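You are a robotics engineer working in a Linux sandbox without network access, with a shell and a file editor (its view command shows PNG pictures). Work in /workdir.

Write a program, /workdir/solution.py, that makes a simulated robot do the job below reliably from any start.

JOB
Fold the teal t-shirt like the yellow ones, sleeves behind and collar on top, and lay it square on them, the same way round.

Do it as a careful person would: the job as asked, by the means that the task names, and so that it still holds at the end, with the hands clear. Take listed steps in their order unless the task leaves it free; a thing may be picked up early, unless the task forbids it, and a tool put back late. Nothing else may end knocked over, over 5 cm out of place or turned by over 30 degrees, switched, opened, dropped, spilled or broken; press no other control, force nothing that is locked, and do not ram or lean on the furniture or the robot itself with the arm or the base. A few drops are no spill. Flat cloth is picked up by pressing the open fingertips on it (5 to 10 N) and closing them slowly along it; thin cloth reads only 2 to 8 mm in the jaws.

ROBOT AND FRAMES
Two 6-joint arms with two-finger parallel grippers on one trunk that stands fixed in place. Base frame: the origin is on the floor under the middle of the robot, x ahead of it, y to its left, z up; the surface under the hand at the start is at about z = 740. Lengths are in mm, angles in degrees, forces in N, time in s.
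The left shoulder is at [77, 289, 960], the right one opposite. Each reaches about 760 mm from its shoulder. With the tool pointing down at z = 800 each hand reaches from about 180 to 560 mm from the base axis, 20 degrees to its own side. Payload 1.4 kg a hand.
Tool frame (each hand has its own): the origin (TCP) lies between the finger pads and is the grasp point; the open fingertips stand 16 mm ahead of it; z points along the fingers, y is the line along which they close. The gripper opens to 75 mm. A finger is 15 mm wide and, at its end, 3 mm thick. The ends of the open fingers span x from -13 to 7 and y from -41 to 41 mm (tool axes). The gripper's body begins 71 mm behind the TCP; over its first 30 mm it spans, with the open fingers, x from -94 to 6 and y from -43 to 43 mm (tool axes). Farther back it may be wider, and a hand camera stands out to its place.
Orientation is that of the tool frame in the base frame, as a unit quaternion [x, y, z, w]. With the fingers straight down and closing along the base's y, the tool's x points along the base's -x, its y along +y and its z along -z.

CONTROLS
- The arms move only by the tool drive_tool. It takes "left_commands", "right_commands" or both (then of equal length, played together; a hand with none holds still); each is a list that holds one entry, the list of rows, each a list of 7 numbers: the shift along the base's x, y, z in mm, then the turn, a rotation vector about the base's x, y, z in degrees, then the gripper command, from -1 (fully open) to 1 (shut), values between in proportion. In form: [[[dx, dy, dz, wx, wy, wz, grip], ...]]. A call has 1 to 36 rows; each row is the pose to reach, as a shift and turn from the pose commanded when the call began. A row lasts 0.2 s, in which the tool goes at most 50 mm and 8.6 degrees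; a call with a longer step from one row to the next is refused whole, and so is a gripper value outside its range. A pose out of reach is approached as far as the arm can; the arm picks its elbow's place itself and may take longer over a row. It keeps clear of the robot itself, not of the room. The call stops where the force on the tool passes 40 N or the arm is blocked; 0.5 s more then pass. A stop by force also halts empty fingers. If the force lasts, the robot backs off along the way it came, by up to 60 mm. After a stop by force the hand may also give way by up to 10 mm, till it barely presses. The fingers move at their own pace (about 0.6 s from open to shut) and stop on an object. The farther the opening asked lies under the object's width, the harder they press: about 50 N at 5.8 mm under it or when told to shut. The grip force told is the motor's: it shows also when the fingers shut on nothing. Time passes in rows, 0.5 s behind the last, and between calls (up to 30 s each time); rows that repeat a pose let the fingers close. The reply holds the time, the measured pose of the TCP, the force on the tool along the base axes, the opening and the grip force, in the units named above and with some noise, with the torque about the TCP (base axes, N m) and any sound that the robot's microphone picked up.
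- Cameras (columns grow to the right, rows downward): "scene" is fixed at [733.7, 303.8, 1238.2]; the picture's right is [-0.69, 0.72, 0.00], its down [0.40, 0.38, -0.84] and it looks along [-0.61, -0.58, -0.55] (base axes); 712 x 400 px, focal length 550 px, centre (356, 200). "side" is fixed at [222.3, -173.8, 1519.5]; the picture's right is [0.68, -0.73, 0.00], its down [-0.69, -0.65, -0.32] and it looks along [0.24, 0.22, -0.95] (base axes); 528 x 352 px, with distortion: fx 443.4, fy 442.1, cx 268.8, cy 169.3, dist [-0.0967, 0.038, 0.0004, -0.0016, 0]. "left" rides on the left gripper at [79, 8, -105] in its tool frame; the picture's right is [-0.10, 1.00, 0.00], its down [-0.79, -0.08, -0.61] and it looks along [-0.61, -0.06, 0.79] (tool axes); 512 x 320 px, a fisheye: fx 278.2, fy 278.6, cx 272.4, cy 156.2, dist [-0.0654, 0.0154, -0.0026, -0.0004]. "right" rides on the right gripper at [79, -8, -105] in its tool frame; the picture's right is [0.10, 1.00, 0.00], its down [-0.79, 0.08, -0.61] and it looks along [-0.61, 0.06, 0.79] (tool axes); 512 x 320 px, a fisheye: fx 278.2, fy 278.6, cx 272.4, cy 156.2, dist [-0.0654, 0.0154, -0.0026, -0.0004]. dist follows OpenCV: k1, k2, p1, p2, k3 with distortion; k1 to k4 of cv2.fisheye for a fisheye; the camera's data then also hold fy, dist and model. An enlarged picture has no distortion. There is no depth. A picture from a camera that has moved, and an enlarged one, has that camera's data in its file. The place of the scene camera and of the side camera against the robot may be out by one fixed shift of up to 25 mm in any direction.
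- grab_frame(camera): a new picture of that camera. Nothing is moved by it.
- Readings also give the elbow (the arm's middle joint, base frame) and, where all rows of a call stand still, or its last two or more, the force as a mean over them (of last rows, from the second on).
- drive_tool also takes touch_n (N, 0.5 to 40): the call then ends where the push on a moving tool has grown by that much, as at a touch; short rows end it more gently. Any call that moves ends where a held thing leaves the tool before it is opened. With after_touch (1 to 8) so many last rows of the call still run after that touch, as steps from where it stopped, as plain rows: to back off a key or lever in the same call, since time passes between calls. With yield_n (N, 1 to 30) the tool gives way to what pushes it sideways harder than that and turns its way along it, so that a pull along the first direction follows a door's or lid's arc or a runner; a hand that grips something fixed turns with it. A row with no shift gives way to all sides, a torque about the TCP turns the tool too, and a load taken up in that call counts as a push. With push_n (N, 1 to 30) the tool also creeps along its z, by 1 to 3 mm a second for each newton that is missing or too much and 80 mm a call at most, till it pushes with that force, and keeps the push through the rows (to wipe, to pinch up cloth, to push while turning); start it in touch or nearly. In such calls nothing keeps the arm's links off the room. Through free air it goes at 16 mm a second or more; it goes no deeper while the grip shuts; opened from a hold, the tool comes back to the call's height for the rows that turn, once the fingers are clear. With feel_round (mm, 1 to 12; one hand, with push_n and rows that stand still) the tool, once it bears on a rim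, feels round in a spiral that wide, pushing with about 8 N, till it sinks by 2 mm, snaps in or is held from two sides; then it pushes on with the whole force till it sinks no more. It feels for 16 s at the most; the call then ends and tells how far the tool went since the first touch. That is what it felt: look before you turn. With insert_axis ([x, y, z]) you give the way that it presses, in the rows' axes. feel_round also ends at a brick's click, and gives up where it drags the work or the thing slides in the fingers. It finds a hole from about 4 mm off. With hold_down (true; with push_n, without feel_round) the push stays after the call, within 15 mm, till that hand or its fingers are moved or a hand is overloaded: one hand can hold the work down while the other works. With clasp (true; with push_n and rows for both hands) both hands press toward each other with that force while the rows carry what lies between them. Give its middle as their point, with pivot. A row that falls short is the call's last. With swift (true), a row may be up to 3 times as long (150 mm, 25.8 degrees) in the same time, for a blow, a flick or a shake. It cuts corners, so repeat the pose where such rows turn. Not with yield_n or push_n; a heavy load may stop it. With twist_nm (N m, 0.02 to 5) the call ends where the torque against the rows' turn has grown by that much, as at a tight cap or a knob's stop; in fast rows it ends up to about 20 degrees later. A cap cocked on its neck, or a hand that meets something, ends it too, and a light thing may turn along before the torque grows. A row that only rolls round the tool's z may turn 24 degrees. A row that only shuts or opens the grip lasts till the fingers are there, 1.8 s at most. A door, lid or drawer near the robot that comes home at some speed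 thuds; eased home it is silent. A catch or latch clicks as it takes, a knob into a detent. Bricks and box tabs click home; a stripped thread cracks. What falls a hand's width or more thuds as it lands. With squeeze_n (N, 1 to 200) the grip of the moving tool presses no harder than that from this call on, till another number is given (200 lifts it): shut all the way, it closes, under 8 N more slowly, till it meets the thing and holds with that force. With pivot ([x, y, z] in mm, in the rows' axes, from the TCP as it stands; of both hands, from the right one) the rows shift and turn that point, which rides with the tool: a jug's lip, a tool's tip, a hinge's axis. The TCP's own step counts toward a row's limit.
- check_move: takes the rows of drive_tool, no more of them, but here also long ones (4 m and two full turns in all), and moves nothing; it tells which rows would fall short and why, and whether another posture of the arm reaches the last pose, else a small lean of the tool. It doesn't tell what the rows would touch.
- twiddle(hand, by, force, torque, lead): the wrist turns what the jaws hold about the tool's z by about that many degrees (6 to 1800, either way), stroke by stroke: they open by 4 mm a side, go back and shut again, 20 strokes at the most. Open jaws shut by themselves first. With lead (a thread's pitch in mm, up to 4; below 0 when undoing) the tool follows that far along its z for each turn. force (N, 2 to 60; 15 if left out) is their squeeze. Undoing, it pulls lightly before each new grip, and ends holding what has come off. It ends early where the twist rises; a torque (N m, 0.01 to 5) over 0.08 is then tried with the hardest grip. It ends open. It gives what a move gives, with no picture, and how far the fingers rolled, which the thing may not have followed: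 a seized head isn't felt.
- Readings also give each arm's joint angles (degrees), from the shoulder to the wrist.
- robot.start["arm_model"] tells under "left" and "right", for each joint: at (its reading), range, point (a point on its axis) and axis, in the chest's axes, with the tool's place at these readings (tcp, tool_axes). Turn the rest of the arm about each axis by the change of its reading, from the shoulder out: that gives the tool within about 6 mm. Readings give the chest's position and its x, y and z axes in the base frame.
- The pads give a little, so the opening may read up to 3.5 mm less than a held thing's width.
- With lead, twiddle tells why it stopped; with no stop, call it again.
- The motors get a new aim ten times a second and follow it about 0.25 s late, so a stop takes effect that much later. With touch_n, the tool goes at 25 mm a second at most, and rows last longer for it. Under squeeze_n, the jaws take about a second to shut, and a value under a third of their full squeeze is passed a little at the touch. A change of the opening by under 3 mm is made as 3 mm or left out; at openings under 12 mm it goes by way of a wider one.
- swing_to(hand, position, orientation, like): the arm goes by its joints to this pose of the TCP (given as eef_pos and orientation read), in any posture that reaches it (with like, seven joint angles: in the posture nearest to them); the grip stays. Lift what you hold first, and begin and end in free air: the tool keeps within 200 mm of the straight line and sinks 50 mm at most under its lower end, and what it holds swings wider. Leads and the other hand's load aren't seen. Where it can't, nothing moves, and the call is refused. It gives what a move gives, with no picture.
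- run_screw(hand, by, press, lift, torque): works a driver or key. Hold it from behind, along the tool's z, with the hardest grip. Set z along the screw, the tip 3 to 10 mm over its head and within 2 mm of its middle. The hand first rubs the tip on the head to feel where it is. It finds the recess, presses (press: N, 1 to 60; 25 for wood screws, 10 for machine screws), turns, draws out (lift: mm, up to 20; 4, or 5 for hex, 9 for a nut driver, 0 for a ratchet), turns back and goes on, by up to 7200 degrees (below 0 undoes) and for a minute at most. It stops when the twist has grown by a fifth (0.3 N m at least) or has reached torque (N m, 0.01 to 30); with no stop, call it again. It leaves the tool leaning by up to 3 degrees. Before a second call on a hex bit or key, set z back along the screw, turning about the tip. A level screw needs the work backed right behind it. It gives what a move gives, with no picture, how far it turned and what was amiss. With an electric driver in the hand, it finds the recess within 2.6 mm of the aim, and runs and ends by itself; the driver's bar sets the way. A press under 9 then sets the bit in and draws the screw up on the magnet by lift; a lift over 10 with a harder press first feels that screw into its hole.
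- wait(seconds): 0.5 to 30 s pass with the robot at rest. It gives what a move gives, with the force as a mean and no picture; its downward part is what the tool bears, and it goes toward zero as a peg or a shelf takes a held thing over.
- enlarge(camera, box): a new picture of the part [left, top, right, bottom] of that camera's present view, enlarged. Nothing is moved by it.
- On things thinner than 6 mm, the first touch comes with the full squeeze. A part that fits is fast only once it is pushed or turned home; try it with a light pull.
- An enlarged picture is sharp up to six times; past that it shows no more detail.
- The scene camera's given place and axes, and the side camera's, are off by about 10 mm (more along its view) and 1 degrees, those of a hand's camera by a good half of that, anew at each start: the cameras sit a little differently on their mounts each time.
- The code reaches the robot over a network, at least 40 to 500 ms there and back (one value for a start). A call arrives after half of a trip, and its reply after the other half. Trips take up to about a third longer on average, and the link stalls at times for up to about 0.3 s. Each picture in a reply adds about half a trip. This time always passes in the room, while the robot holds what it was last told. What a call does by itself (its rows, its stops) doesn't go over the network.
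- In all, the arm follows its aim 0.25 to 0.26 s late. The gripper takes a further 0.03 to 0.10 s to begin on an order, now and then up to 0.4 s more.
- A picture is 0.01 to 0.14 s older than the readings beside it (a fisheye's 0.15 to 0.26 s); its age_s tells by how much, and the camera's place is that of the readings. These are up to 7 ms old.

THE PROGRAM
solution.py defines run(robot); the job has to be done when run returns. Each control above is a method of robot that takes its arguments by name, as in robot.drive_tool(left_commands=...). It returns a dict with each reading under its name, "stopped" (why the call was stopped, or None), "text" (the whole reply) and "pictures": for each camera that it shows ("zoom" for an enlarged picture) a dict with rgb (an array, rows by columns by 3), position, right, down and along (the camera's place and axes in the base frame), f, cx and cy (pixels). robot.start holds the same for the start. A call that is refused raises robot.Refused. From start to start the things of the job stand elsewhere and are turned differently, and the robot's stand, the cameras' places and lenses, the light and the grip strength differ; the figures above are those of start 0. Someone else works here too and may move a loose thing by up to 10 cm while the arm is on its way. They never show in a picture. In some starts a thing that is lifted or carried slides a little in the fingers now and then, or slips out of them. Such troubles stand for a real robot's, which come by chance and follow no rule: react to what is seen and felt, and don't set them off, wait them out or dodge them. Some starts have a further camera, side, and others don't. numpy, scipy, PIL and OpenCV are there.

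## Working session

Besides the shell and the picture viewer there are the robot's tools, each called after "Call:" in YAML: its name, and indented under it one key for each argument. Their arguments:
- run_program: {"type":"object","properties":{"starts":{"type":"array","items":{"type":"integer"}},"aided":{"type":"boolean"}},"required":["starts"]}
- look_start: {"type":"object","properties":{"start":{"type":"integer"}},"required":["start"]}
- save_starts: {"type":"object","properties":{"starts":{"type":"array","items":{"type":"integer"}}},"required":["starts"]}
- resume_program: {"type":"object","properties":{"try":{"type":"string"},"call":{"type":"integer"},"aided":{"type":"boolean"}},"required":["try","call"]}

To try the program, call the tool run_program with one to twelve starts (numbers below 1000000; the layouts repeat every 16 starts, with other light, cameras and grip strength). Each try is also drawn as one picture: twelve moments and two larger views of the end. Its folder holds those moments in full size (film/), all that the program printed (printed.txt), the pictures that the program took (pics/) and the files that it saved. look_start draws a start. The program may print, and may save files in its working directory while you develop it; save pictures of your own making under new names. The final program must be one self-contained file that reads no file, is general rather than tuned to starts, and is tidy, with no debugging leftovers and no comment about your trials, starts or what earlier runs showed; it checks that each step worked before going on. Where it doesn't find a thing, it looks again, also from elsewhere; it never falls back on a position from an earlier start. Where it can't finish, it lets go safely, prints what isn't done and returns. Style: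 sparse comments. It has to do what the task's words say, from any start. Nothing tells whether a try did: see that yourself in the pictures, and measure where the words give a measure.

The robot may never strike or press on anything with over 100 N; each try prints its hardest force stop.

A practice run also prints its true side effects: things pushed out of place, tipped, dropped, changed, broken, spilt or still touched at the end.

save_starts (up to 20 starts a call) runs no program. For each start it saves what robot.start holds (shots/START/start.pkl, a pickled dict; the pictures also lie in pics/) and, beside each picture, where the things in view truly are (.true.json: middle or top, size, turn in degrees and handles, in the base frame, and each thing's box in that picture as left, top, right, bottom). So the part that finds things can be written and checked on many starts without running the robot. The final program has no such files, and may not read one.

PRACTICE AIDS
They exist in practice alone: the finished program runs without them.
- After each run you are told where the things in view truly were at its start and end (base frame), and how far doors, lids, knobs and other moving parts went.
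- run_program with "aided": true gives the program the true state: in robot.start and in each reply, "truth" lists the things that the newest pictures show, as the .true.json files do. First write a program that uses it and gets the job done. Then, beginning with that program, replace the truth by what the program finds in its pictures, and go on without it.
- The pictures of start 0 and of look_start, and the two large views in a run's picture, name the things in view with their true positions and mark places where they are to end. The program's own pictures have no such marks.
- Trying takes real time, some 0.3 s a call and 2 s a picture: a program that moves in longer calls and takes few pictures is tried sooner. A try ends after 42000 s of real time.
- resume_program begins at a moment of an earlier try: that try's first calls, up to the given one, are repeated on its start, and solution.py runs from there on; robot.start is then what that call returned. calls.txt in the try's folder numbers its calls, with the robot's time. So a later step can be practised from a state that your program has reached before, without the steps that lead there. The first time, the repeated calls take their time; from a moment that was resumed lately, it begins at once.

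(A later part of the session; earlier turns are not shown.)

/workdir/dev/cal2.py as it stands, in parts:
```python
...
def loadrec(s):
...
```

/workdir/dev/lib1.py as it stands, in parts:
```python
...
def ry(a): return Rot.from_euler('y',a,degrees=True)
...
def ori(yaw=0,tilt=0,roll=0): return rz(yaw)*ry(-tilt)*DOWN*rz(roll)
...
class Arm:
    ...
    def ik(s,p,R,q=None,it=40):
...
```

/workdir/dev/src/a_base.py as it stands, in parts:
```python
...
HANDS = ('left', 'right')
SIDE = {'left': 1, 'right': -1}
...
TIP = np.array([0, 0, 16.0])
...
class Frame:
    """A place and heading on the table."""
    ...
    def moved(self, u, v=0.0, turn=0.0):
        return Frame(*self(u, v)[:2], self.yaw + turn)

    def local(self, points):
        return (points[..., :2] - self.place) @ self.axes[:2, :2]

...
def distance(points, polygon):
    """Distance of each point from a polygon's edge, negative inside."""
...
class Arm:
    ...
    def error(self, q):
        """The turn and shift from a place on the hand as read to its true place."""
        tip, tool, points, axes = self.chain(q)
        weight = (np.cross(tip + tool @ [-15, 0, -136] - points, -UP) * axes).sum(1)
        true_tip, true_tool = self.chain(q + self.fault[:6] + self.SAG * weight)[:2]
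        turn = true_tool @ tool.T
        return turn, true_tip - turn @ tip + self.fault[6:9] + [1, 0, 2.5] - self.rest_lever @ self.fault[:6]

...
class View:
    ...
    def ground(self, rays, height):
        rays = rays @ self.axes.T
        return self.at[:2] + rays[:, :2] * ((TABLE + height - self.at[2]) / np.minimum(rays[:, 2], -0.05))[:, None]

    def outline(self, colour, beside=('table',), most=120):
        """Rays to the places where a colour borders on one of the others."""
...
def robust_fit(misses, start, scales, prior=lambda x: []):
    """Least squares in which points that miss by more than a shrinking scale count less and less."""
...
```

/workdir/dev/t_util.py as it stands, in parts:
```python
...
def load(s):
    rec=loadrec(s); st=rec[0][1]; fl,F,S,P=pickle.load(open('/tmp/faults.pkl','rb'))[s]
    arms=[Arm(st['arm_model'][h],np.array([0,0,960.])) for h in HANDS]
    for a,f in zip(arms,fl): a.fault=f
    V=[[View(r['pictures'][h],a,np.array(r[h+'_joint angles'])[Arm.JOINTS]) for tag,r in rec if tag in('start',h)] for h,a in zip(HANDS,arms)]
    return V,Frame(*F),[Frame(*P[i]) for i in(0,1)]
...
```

View /tmp/m.png

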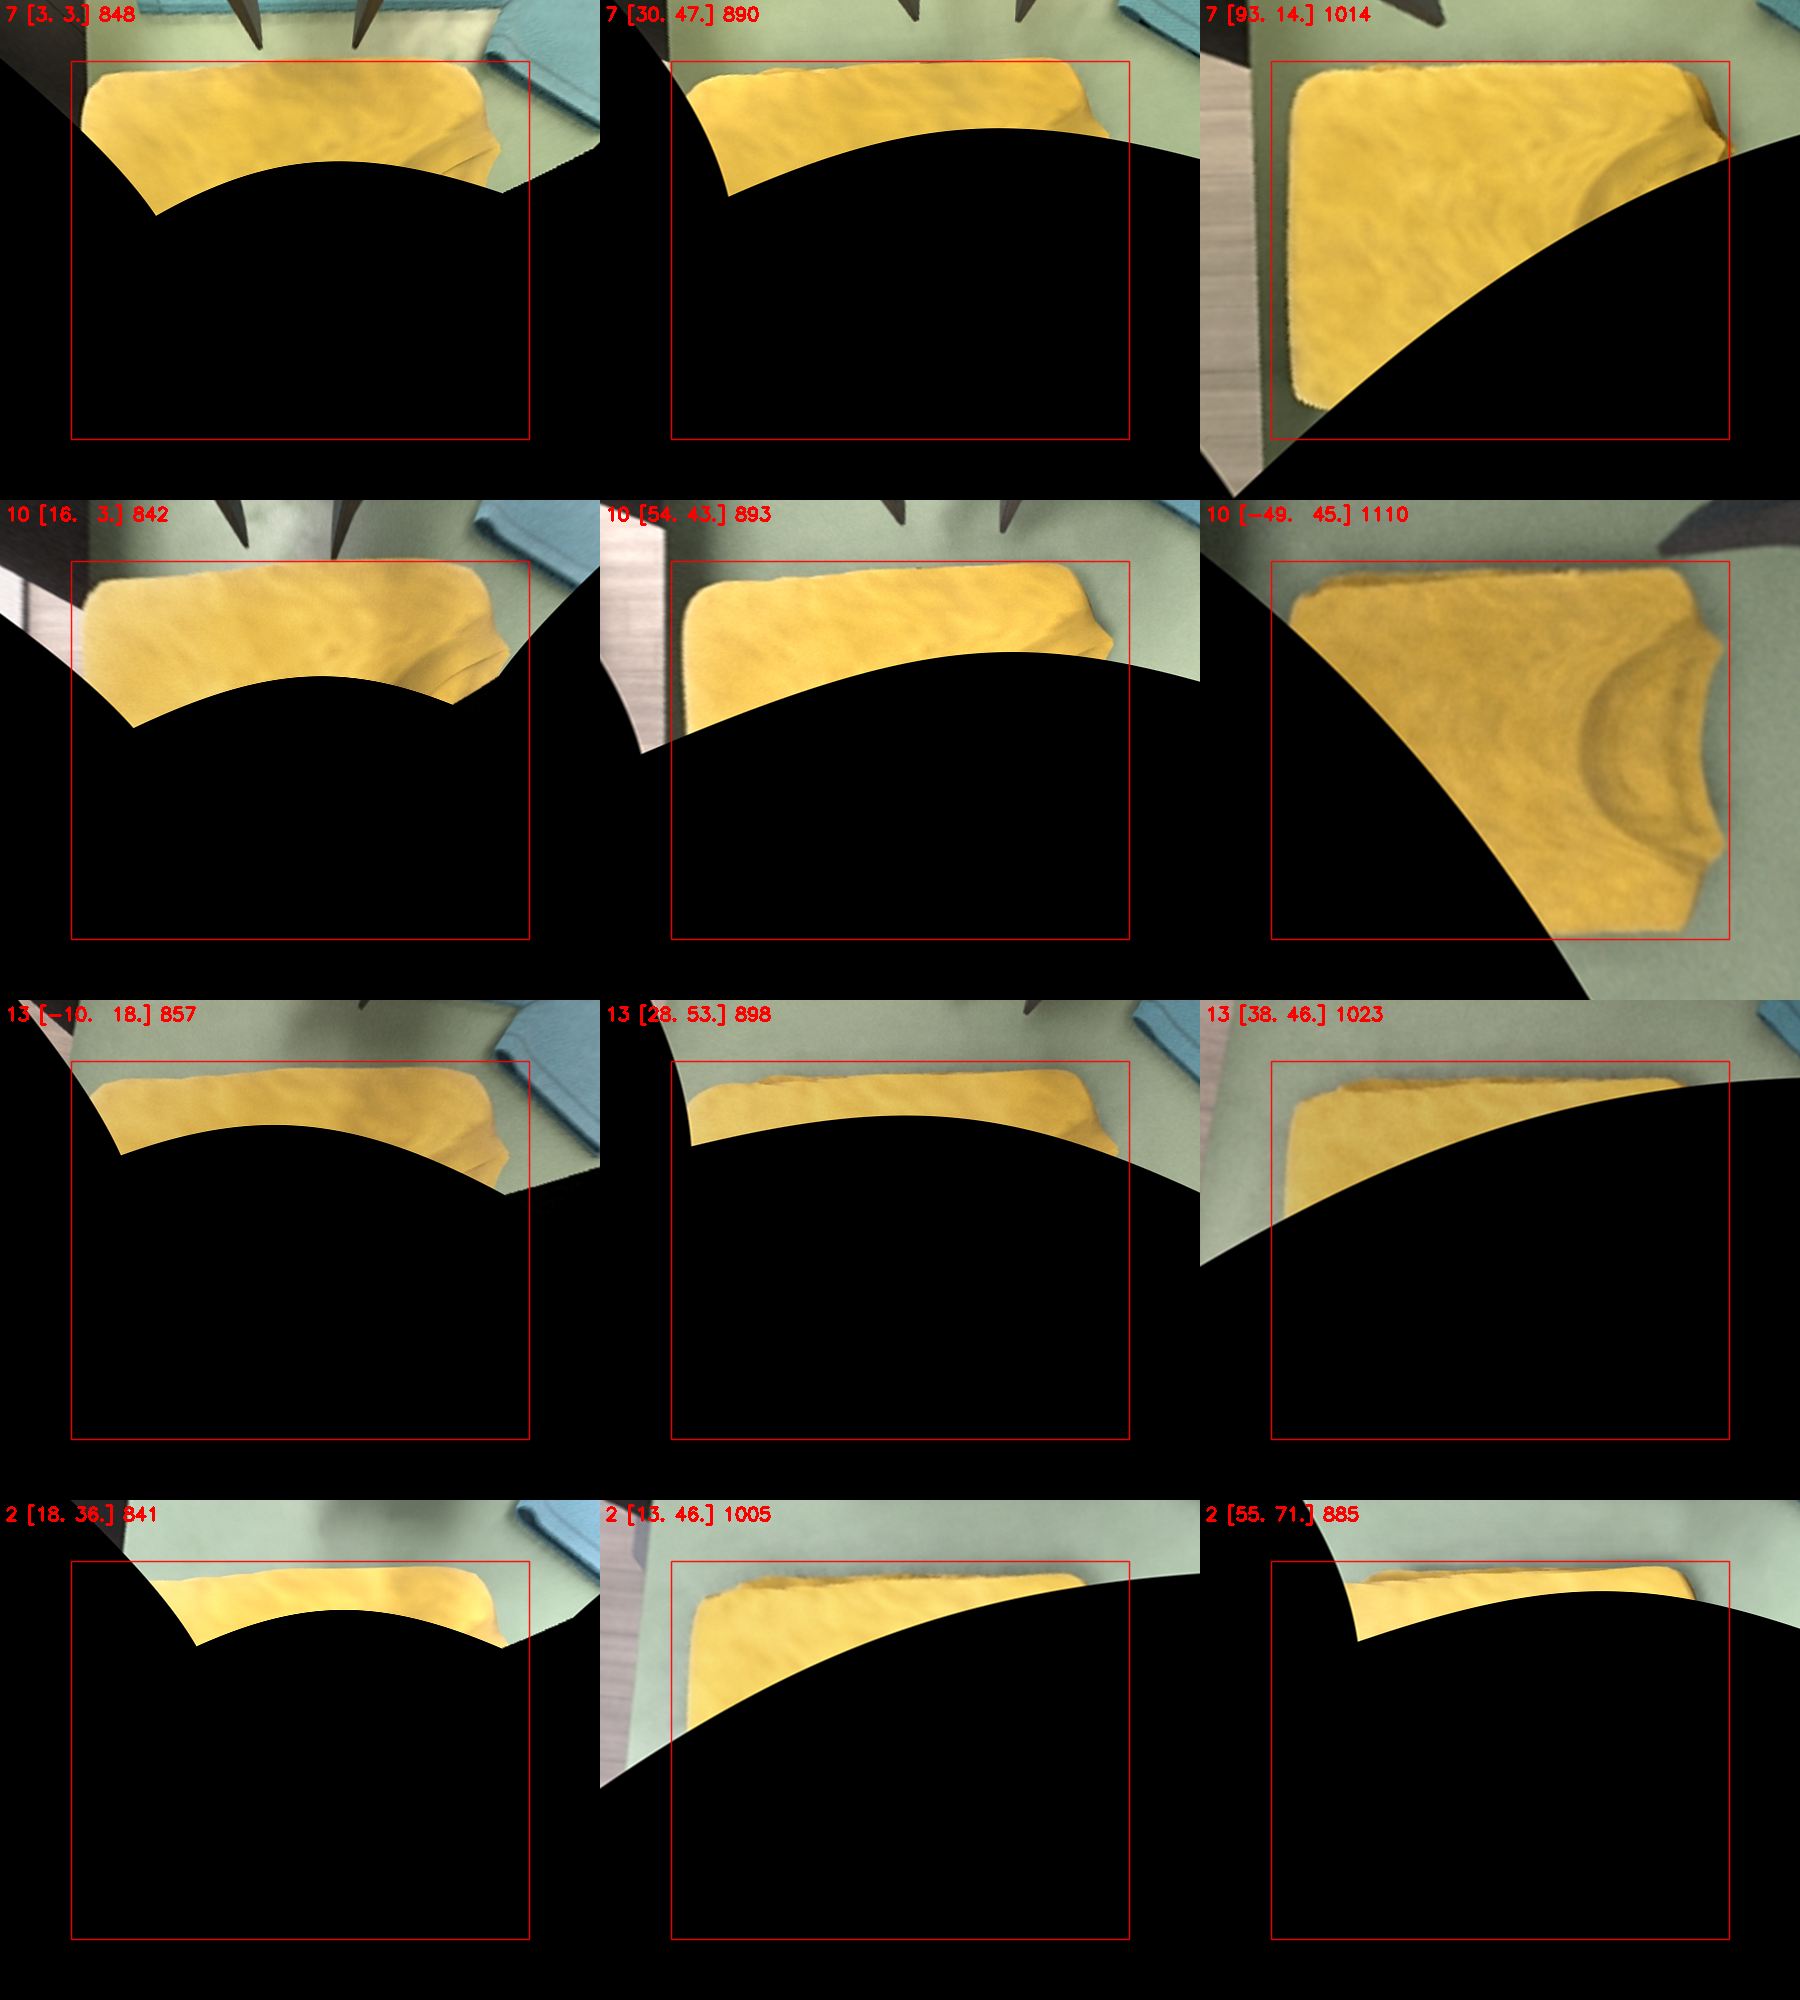

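```bash
cd /workdir/dev && export OMP_NUM_THREADS=1; cat > t_p2.py <<'E'
from t_util import *
H0=np.array([(-107,0),(-106,72),(-97,82),(-20,88),(20,91),(85,91),(94,83),(101,62),(113,51),(104,33),(101,0)],float)
def poly(H): return np.vstack([H,H[-2:0:-1]*[1,-1]])
D=[]
for s in [0,2,3,4,5,6,10,11,13,14,15]:
    V,S,P=load(s); vs=[(v,v.outline('yellow',most=50)) for v in V[1] if np.linalg.norm(v.at[:2]-P[1].place)<330]
    vs=[x for x in vs if len(x[1])>25]; print(s,len(vs),[tuple(P[1].local(v.at).round()) for v,r in vs])
    D.append((s,P,[np.vstack([v.ground(r,h) for v,r in vs]) for h in(0,40)]))
def miss(G,x,pl,hs,lo):
    T=Frame(*x[:3]); L=T.moved(*lo); g=lambda h:G[0]+(G[1]-G[0])*h/40
    return np.min([distance(F.local(g(h+k)),pl) for F,k in((T,21),(L,0)) for h in hs],0)
X=[np.r_[P[1].place,P[1].yaw] for s,P,G in D]; y=np.r_[H0.ravel(),6,16,10,3,-2.5]; y0=y.copy()
def un(y):
    H=y[:22].reshape(-1,2).copy(); H[[0,-1],1]=0; return poly(H),y[22:24],y[24:]
for it in range(3):
    X=[robust_fit(lambda x:miss(G,x,*un(y)),x,(5,2)) for x,(s,P,G) in zip(X,D)]
    y=robust_fit(lambda y:np.concatenate([miss(G,x,*un(y)) for x,(s,P,G) in zip(X,D)]),y,(2,),lambda y:(y-y0)*.7)
    print(y)
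for x,(s,P,G) in zip(X,D):
    m=miss(G,x,*un(y)); z=robust_fit(lambda z:miss(G,z,*un(y)[:2],z[3:]),np.r_[x,0,0,0],(5,2),lambda z:z[3:]*[.3,.3,1])
    print(s,P[1].yaw,P[1].local(x),round(x[2]-P[1].yaw,1),'med %.1f in %.2f'%(np.median(abs(m)),np.mean(abs(m)<4)),'free',P[1].local(z),round(z[2]-P[1].yaw,1),z[3:])
E
time python3 t_p2.py 2>&1 | cut -c1-260 | sed 's/np.float64//g'
```

```text
0 10 [((-96.0), (239.0)), ((-117.0), (277.0)), ((-121.0), (277.0)), ((-151.0), (235.0)), ((-118.0), (276.0)), ((-74.0), (300.0)), (np.float6
2 13 [((-191.0), (246.0)), ((-137.0), (188.0)), ((-133.0), (189.0)), ((11.0), (74.0)), ((-74.0), (272.0)), ((-158.0), (148.0)), ((
3 12 [((-83.0), (276.0)), ((-68.0), (242.0)), ((-66.0), (243.0)), ((3.0), (319.0)), ((-93.0), (197.0)), ((-61.0), (239.0)), ((-19.
4 14 [((-95.0), (208.0)), ((-58.0), (212.0)), ((-56.0), (213.0)), ((143.0), (147.0)), ((11.0), (293.0)), ((-81.0), (168.0)), ((125
5 14 [((-270.0), (185.0)), ((-265.0), (189.0)), ((-125.0), (74.0)), ((-110.0), (81.0)), ((-46.0), (140.0)), ((-288.0), (145.0)), (
6 13 [((-136.0), (240.0)), ((-115.0), (207.0)), ((-112.0), (210.0)), ((99.0), (184.0)), ((-66.0), (302.0)), ((-127.0), (165.0)), (
10 17 [((-112.0), (198.0)), ((-57.0), (145.0)), ((-54.0), (148.0)), ((93.0), (36.0)), ((108.0), (41.0)), ((14.0), (90.0)), ((148.0
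11 14 [((-159.0), (240.0)), ((-128.0), (218.0)), ((-122.0), (221.0)), ((-77.0), (313.0)), ((-134.0), (179.0)), ((85.0), (193.0)), (np.float6
13 12 [((-95.0), (234.0)), ((-87.0), (208.0)), ((-87.0), (209.0)), ((-16.0), (279.0)), ((-117.0), (170.0)), ((-83.0), (202.0)), ((
14 13 [((-137.0), (245.0)), ((-119.0), (206.0)), ((-118.0), (207.0)), ((56.0), (113.0)), ((-73.0), (302.0)), ((-129.0), (160.0)), (np.float6
15 12 [((-133.0), (280.0)), ((-78.0), (206.0)), ((-75.0), (207.0)), ((-10.0), (289.0)), ((-100.0), (165.0)), ((-71.0), (203.0)), (
[-107.9   -0.  -104.3   72.5  -95.8   83.9  -21.    88.7   16.8   91.4   87.6   91.9   95.5   84.   102.6   60.5  112.2   54.1  104.9   33.3   99.5    0.     8.8   14.9    7.5    2.6   -2.8]
[-108.1    0.  -103.6   71.8  -95.4   85.1  -21.1   89.2   17.    91.6   88.8   92.3   96.6   83.9  104.    54.8  113.    58.2  104.7   31.7   99.2   -0.     9.9   14.4    6.5    2.3   -2.9]
[-108.1    0.  -103.4   71.1  -95.2   85.9  -20.9   89.5   17.6   91.7   89.3   92.4   97.3   83.8  104.4   52.3  113.5   60.3  104.8   31.2   99.    -0.    10.3   14.1    6.2    2.    -2.9]
0 5.0 [-5.1 -1.6] -0.0 med 1.1 in 0.98 free [-4.9 -1.5] 0.3 [ 4.9  1.4 -3.3]
2 6.0 [-2.6 -0.8] 0.0 med 1.2 in 0.96 free [-2.7 -0.5] 0.2 [ 6.1  1.2 -3.2]
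3 4.0 [-3.6 -2. ] 0.7 med 1.1 in 0.94 free [-3.6 -1.6] 0.8 [ 6.5  1.2 -2.9]
4 5.0 [-1.5 -1.6] 1.2 med 1.7 in 0.81 free [-1.4 -1.7] 1.5 [ 5.   1.9 -3.2]
5 2.0 [-4.4 -0.8] 0.1 med 1.2 in 0.93 free [-4.5 -0.7] 0.1 [ 6.1  1.2 -2.6]
6 -5.0 [-3.8 -0.6] 0.5 med 1.1 in 0.89 free [-3.5 -0.8] 1.0 [ 4.9  2.1 -3.5]
10 0.0 [-2.7  0.4] 0.9 med 1.1 in 0.95 free [-2.8 -0.3] 1.3 [ 6.2  3.4 -3.2]
11 -5.0 [-2.9 -2.3] 0.7 med 1.5 in 0.79 free [-2.9 -2.6] 1.1 [ 6.6  2.4 -3.1]
13 11.0 [-1.7 -2.7] 0.1 med 1.2 in 0.94 free [-1.7 -2.8] 0.4 [ 5.7  1.9 -3.2]
14 -3.0 [-3.7 -0.4] 0.2 med 1.2 in 0.91 free [-3.6 -1.1] 0.8 [ 5.6  2.7 -3.5]
15 9.0 [-2.2 -1.8] 0.9 med 1.4 in 0.93 free [-2.1 -1.5] 1.0 [ 5.6  1.  -3.1]
real	0m26.439s
user	0m26.240s
sys	0m0.232s
```

```bash
cd /workdir/dev && export OMP_NUM_THREADS=1; cat > t_f.py <<'E'
from t_util import *
import lib1
np.set_printoptions(precision=2)
POSES=[(330,150,950,0,0,0),(330,150,830,0,0,0),(400,180,960,-80,5,0),(400,180,830,-90,0,0),(300,130,850,-90,0,0),(450,150,830,-90,25,0),(560,120,820,-35,25,0),(350,130,830,60,0,0),
 (280,140,900,-45,0,0),(480,90,900,-90,25,30),(300,90,860,-90,25,25),(420,140,1020,-30,20,0),(330,150,950,0,0,0),(350,150,930,30,-10,0),(520,120,900,-60,35,0),(400,180,960,-80,5,0),(380,220,900,-110,0,0),(300,200,980,-40,0,0)]
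for s in [0,2,3,4,5,6,7,10,11,13,14,15]:
    rec=loadrec(s); st=rec[0][1]; c=[t for t in st['truth'] if 'teal' in t['name']][0]['centre'][1]
    for h in HANDS:
        sg=SIDE[h]; a=lib1.Arm(st['arm_model'][h],np.array([0,0,960.])); Q=np.array([r[h+'_joint angles'] for tag,r in rec if tag==h])[:18][:,Arm.JOINTS]
        pp=np.array(st[h+'_eef_pos'])+Rotation.from_quat(st[h+'_orientation']).apply(TIP); Rp=Rotation.from_quat(st[h+'_orientation']); L=[];Dn=[]
        for (x,y,z,yaw,tilt,lean),q in zip(POSES,Q):
            p=np.array([x,sg*y+c*.5,z]); R=a.lean(p,lib1.ry(-lean)*lib1.ori(sg*yaw,tilt)); qc=a.ik(p-R.apply(TIP),R,q)[0]
            R1=Rotation.from_rotvec((R*Rp.inv()).as_rotvec()*-.15)*R; q1=a.ik(p+(pp-p)*.15-R1.apply(TIP),R1,qc)[0]
            L.append(q-qc); Dn.append(qc-q1); pp,Rp=p,R
        L=np.array(L); Dn=np.array(Dn); o=[]
        for j in range(6):
            k=abs(Dn[:,j])>.8; A=np.c_[-np.sign(Dn[k,j]),np.ones(k.sum())]; x=np.linalg.lstsq(A,L[k,j],rcond=None)[0]; o.append((*x,np.std(L[k,j]-A@x)))
        o=np.array(o); print(s,h[0],'fric',o[:,0],'bias',o[:,1],'res',o[:,2])
        if s==0 and h=='left': print(np.c_[L,Dn])
E
python3 t_f.py
```

```text
0 l fric [0.31 0.98 0.76 0.67 0.88 0.66] bias [-0.15  0.03 -0.08  0.21 -0.06 -0.14] res [0.1  0.24 0.29 0.22 0.16 0.16]
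[[  0.16  -0.32   0.6   -0.34  -0.45   0.51  -0.5    0.12  -0.61   0.35   0.1   -0.41]
 [  0.25  -0.79  -0.48   0.55  -0.46   0.4    0.     1.59   2.11  -3.69  -0.    -0.  ]
 [  0.24   0.53   0.97  -0.51   0.63   0.58  -0.75   0.26  -4.9    4.62  -0.84 -12.74]
 [ -0.88  -0.82  -0.76   1.18  -0.79   0.18   0.37   1.75   2.1   -3.41   0.61  -1.14]
 [ -0.31   0.92  -0.99   0.16  -0.66  -0.85   2.61  -1.34   1.16   0.18  -0.     2.61]
 [  0.05  -0.89   0.81   0.44   1.07   0.84  -3.14   3.42  -4.25   0.41  -3.92  -2.74]
 [ -0.35  -1.05   0.53  -0.05  -0.78  -0.62   0.36   3.91  -6.66   1.76   3.5    7.92]
 [ -0.51   1.58  -1.11  -0.28   0.67  -0.99   0.63  -4.53   6.98   1.1   -2.27  14.7 ]
 [ -0.55   0.72   0.99  -0.67   0.5    0.36   2.98  -2.35   0.61   1.74   0.   -12.77]
 [  0.29  -1.19  -0.42   0.93   0.81   0.62  -2.54   1.9    0.61  -7.5   -4.44  -9.14]
 [ -0.6    0.61  -0.65   1.35  -1.19  -0.94   4.01  -2.8    3.92  -0.55   1.81   3.63]
 [  0.1   -0.95   0.94  -0.79   0.82  -0.64  -3.21   7.38 -16.08  11.32  -0.68   6.49]
 [ -0.46   0.8   -0.9   -0.4    0.61  -0.91   0.04  -0.22   3.13   0.06  -0.67   4.51]
 [  0.13  -0.58   0.3   -0.08   0.88  -0.7   -1.12   0.74   0.05  -0.03  -1.27   3.28]
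 [  0.23  -0.93  -0.08   0.92   0.85   0.63  -1.63   2.23  -0.84  -4.35  -5.82 -13.9 ]
 [ -0.41   1.21   0.83  -0.49  -0.85   0.48   1.56  -1.37   0.22   4.6    2.97  -1.61]
 [ -0.04   1.21  -0.97   0.82  -0.83   0.48  -0.2   -1.15   3.73  -2.25   0.69  -4.69]
 [ -0.35   0.86   0.89  -0.47  -0.57  -0.68   0.15  -1.42  -1.04   2.45  -0.01  10.65]]
0 r fric [0.23 0.98 1.08 0.75 0.64 0.48] bias [-0.02 -0.09  0.55 -0.19  0.01 -0.01] res [0.17 0.34 0.43 0.25 0.11 0.12]
2 l fric [0.23 1.01 0.92 0.75 0.58 0.68] bias [ 0.11 -0.2   0.43  0.11  0.21  0.05] res [0.23 0.26 0.42 0.32 0.24 0.25]
2 r fric [0.23 0.99 0.87 0.57 0.61 0.67] bias [-0.01  0.28  0.15 -0.28  0.14  0.  ] res [0.18 0.35 0.45 0.29 0.19 0.16]
3 l fric [0.24 1.04 0.9  0.61 0.7  0.59] bias [-0.06 -0.24  0.58 -0.11  0.07 -0.06] res [0.27 0.31 0.38 0.33 0.07 0.21]
3 r fric [0.33 1.09 1.06 0.75 0.72 0.74] bias [-0.27  0.17  0.35 -0.02 -0.06 -0.27] res [0.25 0.4  0.39 0.23 0.26 0.23]
4 l fric [0.11 1.1  1.02 0.93 0.65 0.57] bias [ 0.11 -0.06  0.17  0.18  0.12  0.07] res [0.23 0.22 0.33 0.22 0.17 0.17]
4 r fric [0.32 1.05 0.89 0.54 0.82 0.58] bias [-0.17  0.23  0.19  0.08 -0.01 -0.04] res [0.23 0.26 0.29 0.3  0.16 0.21]
5 l fric [0.42 0.98 0.86 0.64 0.68 0.52] bias [-0.   -0.07  0.35 -0.05 -0.03  0.03] res [0.17 0.26 0.36 0.27 0.19 0.2 ]
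5 r fric [0.16 1.   0.81 0.57 0.71 0.61] bias [-0.13  0.35 -0.14  0.09 -0.   -0.05] res [0.17 0.22 0.35 0.24 0.17 0.12]
6 l fric [0.32 1.09 0.79 0.61 0.59 0.56] bias [ 0.03 -0.08  0.48 -0.06  0.12  0.01] res [0.18 0.23 0.38 0.3  0.12 0.13]
6 r fric [0.27 1.15 0.79 0.55 0.75 0.62] bias [-0.26  0.09  0.37  0.06  0.02 -0.15] res [0.26 0.21 0.3  0.31 0.19 0.18]
7 l fric [0.27 1.1  0.98 0.61 0.73 0.51] bias [-0.08 -0.06  0.25  0.12  0.06 -0.06] res [0.18 0.28 0.29 0.27 0.19 0.11]
7 r fric [0.16 1.07 0.86 0.66 0.76 0.58] bias [ 0.05  0.07  0.36 -0.1   0.03  0.03] res [0.2  0.27 0.49 0.25 0.11 0.14]
10 l fric [0.24 1.13 1.04 0.61 0.84 0.6 ] bias [-0.17 -0.16  0.28  0.08 -0.06 -0.07] res [0.21 0.41 0.3  0.2  0.17 0.19]
10 r fric [0.27 1.39 1.03 0.75 0.77 0.68] bias [-0.01 -0.15  0.6  -0.24  0.02 -0.05] res [0.15 0.35 0.67 0.26 0.12 0.17]
11 l fric [0.24 1.06 1.06 0.81 0.58 0.42] bias [-0.04 -0.06  0.08  0.23  0.09 -0.07] res [0.24 0.22 0.42 0.22 0.16 0.11]
11 r fric [0.19 1.1  0.9  0.4  0.71 0.62] bias [ 0.01 -0.16  0.67 -0.27  0.16  0.01] res [0.14 0.24 0.34 0.22 0.19 0.19]
13 l fric [0.23 1.08 0.88 0.49 0.72 0.7 ] bias [0.04 0.13 0.11 0.06 0.08 0.02] res [0.21 0.26 0.23 0.3  0.08 0.13]
13 r fric [0.45 1.   1.13 0.93 0.72 0.42] bias [-0.06 -0.11  1.27 -0.86  0.07 -0.02] res [0.23 0.52 0.65 0.35 0.08 0.21]
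14 l fric [0.28 1.04 0.99 0.65 0.64 0.45] bias [0.13 0.15 0.1  0.07 0.07 0.14] res [0.17 0.23 0.37 0.27 0.14 0.14]
14 r fric [0.25 1.02 0.96 0.57 0.6  0.53] bias [ 0.04  0.21  0.29 -0.09  0.02  0.12] res [0.18 0.24 0.3  0.21 0.09 0.13]
15 l fric [0.26 1.13 0.91 0.78 0.85 0.71] bias [0.09 0.06 0.29 0.04 0.03 0.12] res [0.13 0.24 0.14 0.24 0.1  0.13]
15 r fric [0.22 0.98 0.77 0.54 0.72 0.68] bias [-0.09  0.15  0.02  0.07  0.05 -0.02] res [0.12 0.26 0.29 0.11 0.12 0.12]
```

```bash
cd /workdir/dev && export OMP_NUM_THREADS=1; cat > t_f2.py <<'E'
from t_util import *
FL=pickle.load(open('/tmp/faults.pkl','rb'))
for s in [0,2,5,10,13]:
    rec=pickle.load(open(f'../runs/009_start{s}/rec.pkl','rb')); st=rec[0][1]
    for h,fl in zip(HANDS,FL[s][0]):
        a=Arm(st['arm_model'][h],np.array([0,0,960.])); a.fault=fl; o=[]
        for tag,r in rec:
            if tag.startswith('touch'):
                q=np.array(r[h+'_joint angles'])[Arm.JOINTS]; T,d=a.error(q); p=np.array(r[h+'_eef_pos'])+Rotation.from_quat(r[h+'_orientation']).apply(TIP); z=(T@p+d)[2]
                o.append('%3.0f>%3.0f %4.1fN'%(int(tag[5:])+z-p[2],z-740,r[h+'_mean force'][2]))
        for i in range(0,15,5): print(s,h[0],' | '.join(o[i:i+5]))
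E
python3 t_f2.py
```

```text
0 l  15> 24  2.4N |   7> 15  2.8N |  -1>  7  2.2N |  -9>  4  7.2N | -17>  4 12.7N
0 l  17> 25  2.3N |   9> 18  2.6N |   1> 10  2.4N |  -7>  5  5.6N | -15>  5  9.3N
0 l  22> 27  2.7N |  14> 20  2.9N |   6> 12  2.9N |  -2>  8  6.9N | -10>  8 14.7N
0 r  14> 21  2.8N |   6> 12  2.9N |  -2>  4  2.6N | -10>  2  7.8N | -18>  2 15.8N
0 r  17> 24  2.6N |   9> 17  3.0N |   1>  9  2.9N |  -7>  3  5.5N | -15>  3 10.5N
0 r  14> 20  2.9N |   6> 12  3.0N |  -2>  4  3.7N | -10>  4 10.8N | -18>  4 19.2N
2 l  15> 22  2.2N |   7> 14  2.7N |  -1>  6  2.4N |  -9>  3  6.8N | -17>  3 12.0N
2 l  15> 24  2.7N |   7> 16  2.5N |  -1>  8  2.5N |  -9>  4  5.0N | -17>  4  9.0N
2 l  17> 25  2.5N |   9> 17  3.0N |   1>  9  2.7N |  -7>  5  6.1N | -15>  5 12.1N
2 r  16> 26  2.7N |   8> 17  2.9N |   0> 10  2.5N |  -8>  4  5.5N | -16>  3  8.5N
2 r  16> 27  2.7N |   8> 19  2.9N |   0> 11  2.6N |  -8>  4  3.5N | -16>  4  7.4N
2 r  15> 24  2.7N |   7> 15  2.8N |  -1>  7  3.1N |  -9>  6  7.4N | -17>  6 12.6N
5 l  16> 25  2.9N |   8> 17  2.8N |   0>  9  2.5N |  -8>  3  5.8N | -16>  3 10.8N
5 l  17> 26  2.6N |   9> 19  2.6N |   1> 11  2.8N |  -7>  4  4.0N | -15>  3  8.1N
5 l  14> 22  2.8N |   6> 14  2.6N |  -1>  7  3.2N |  -9>  5  7.8N | -17>  4 12.2N
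5 r  15> 24  2.5N |   7> 17  2.5N |  -1>  9  2.3N |  -9>  3  5.4N | -17>  3  8.8N
5 r  14> 24  2.5N |   6> 17  2.7N |  -2>  9  2.4N | -10>  4  4.8N | -18>  3  7.9N
5 r  17> 26  2.7N |   9> 17  2.7N |   1>  9  2.5N |  -7>  5  5.6N | -15>  5 10.1N
10 l  15> 20  2.8N |   7> 12  3.0N |  -1>  4  3.1N |  -9>  2 10.4N | -17>  1 20.0N
10 l  14> 19  3.0N |   6> 11  2.9N |  -2>  5  2.8N | -10>  2  9.6N | -18>  1 18.4N
10 l  14> 20  3.1N |   6> 12  2.9N |  -2>  5  6.3N | -10>  4 16.2N | -18>  3 26.3N
10 r  16> 23  2.7N |   8> 15  2.8N |   0>  7  2.9N |  -8>  2  6.7N | -16>  1 11.9N
10 r  11> 18  2.8N |   3> 11  2.8N |  -5>  5  5.2N | -13>  4  8.5N | -21>  2 13.8N
10 r   6> 12  3.3N |  -2>  8  7.8N | -10>  6 14.6N | -18>  5 22.5N | -26>  2 31.5N
13 l  15> 22  2.8N |   7> 13  2.9N |  -1>  5  2.7N |  -9>  2  6.6N | -17>  1 14.1N
13 l  15> 23  2.6N |   7> 15  2.4N |  -1>  7  2.7N |  -9>  1  5.1N | -16>  1  9.9N
13 l  13> 19  2.6N |   5> 11  2.6N |  -3>  4  4.2N | -11>  4 11.7N | -19>  3 19.1N
13 r  17> 23  2.6N |   9> 16  2.7N |   1>  9  2.7N |  -7>  6  7.8N | -15>  5 13.6N
13 r  17> 25  2.6N |   9> 18  3.1N |   2>  9  2.5N |  -6>  6  5.7N | -14>  6 10.6N
13 r  19> 25  3.2N |  11> 17  2.6N |   3> 10  2.8N |  -5>  8  9.0N | -13>  8 16.7N
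```

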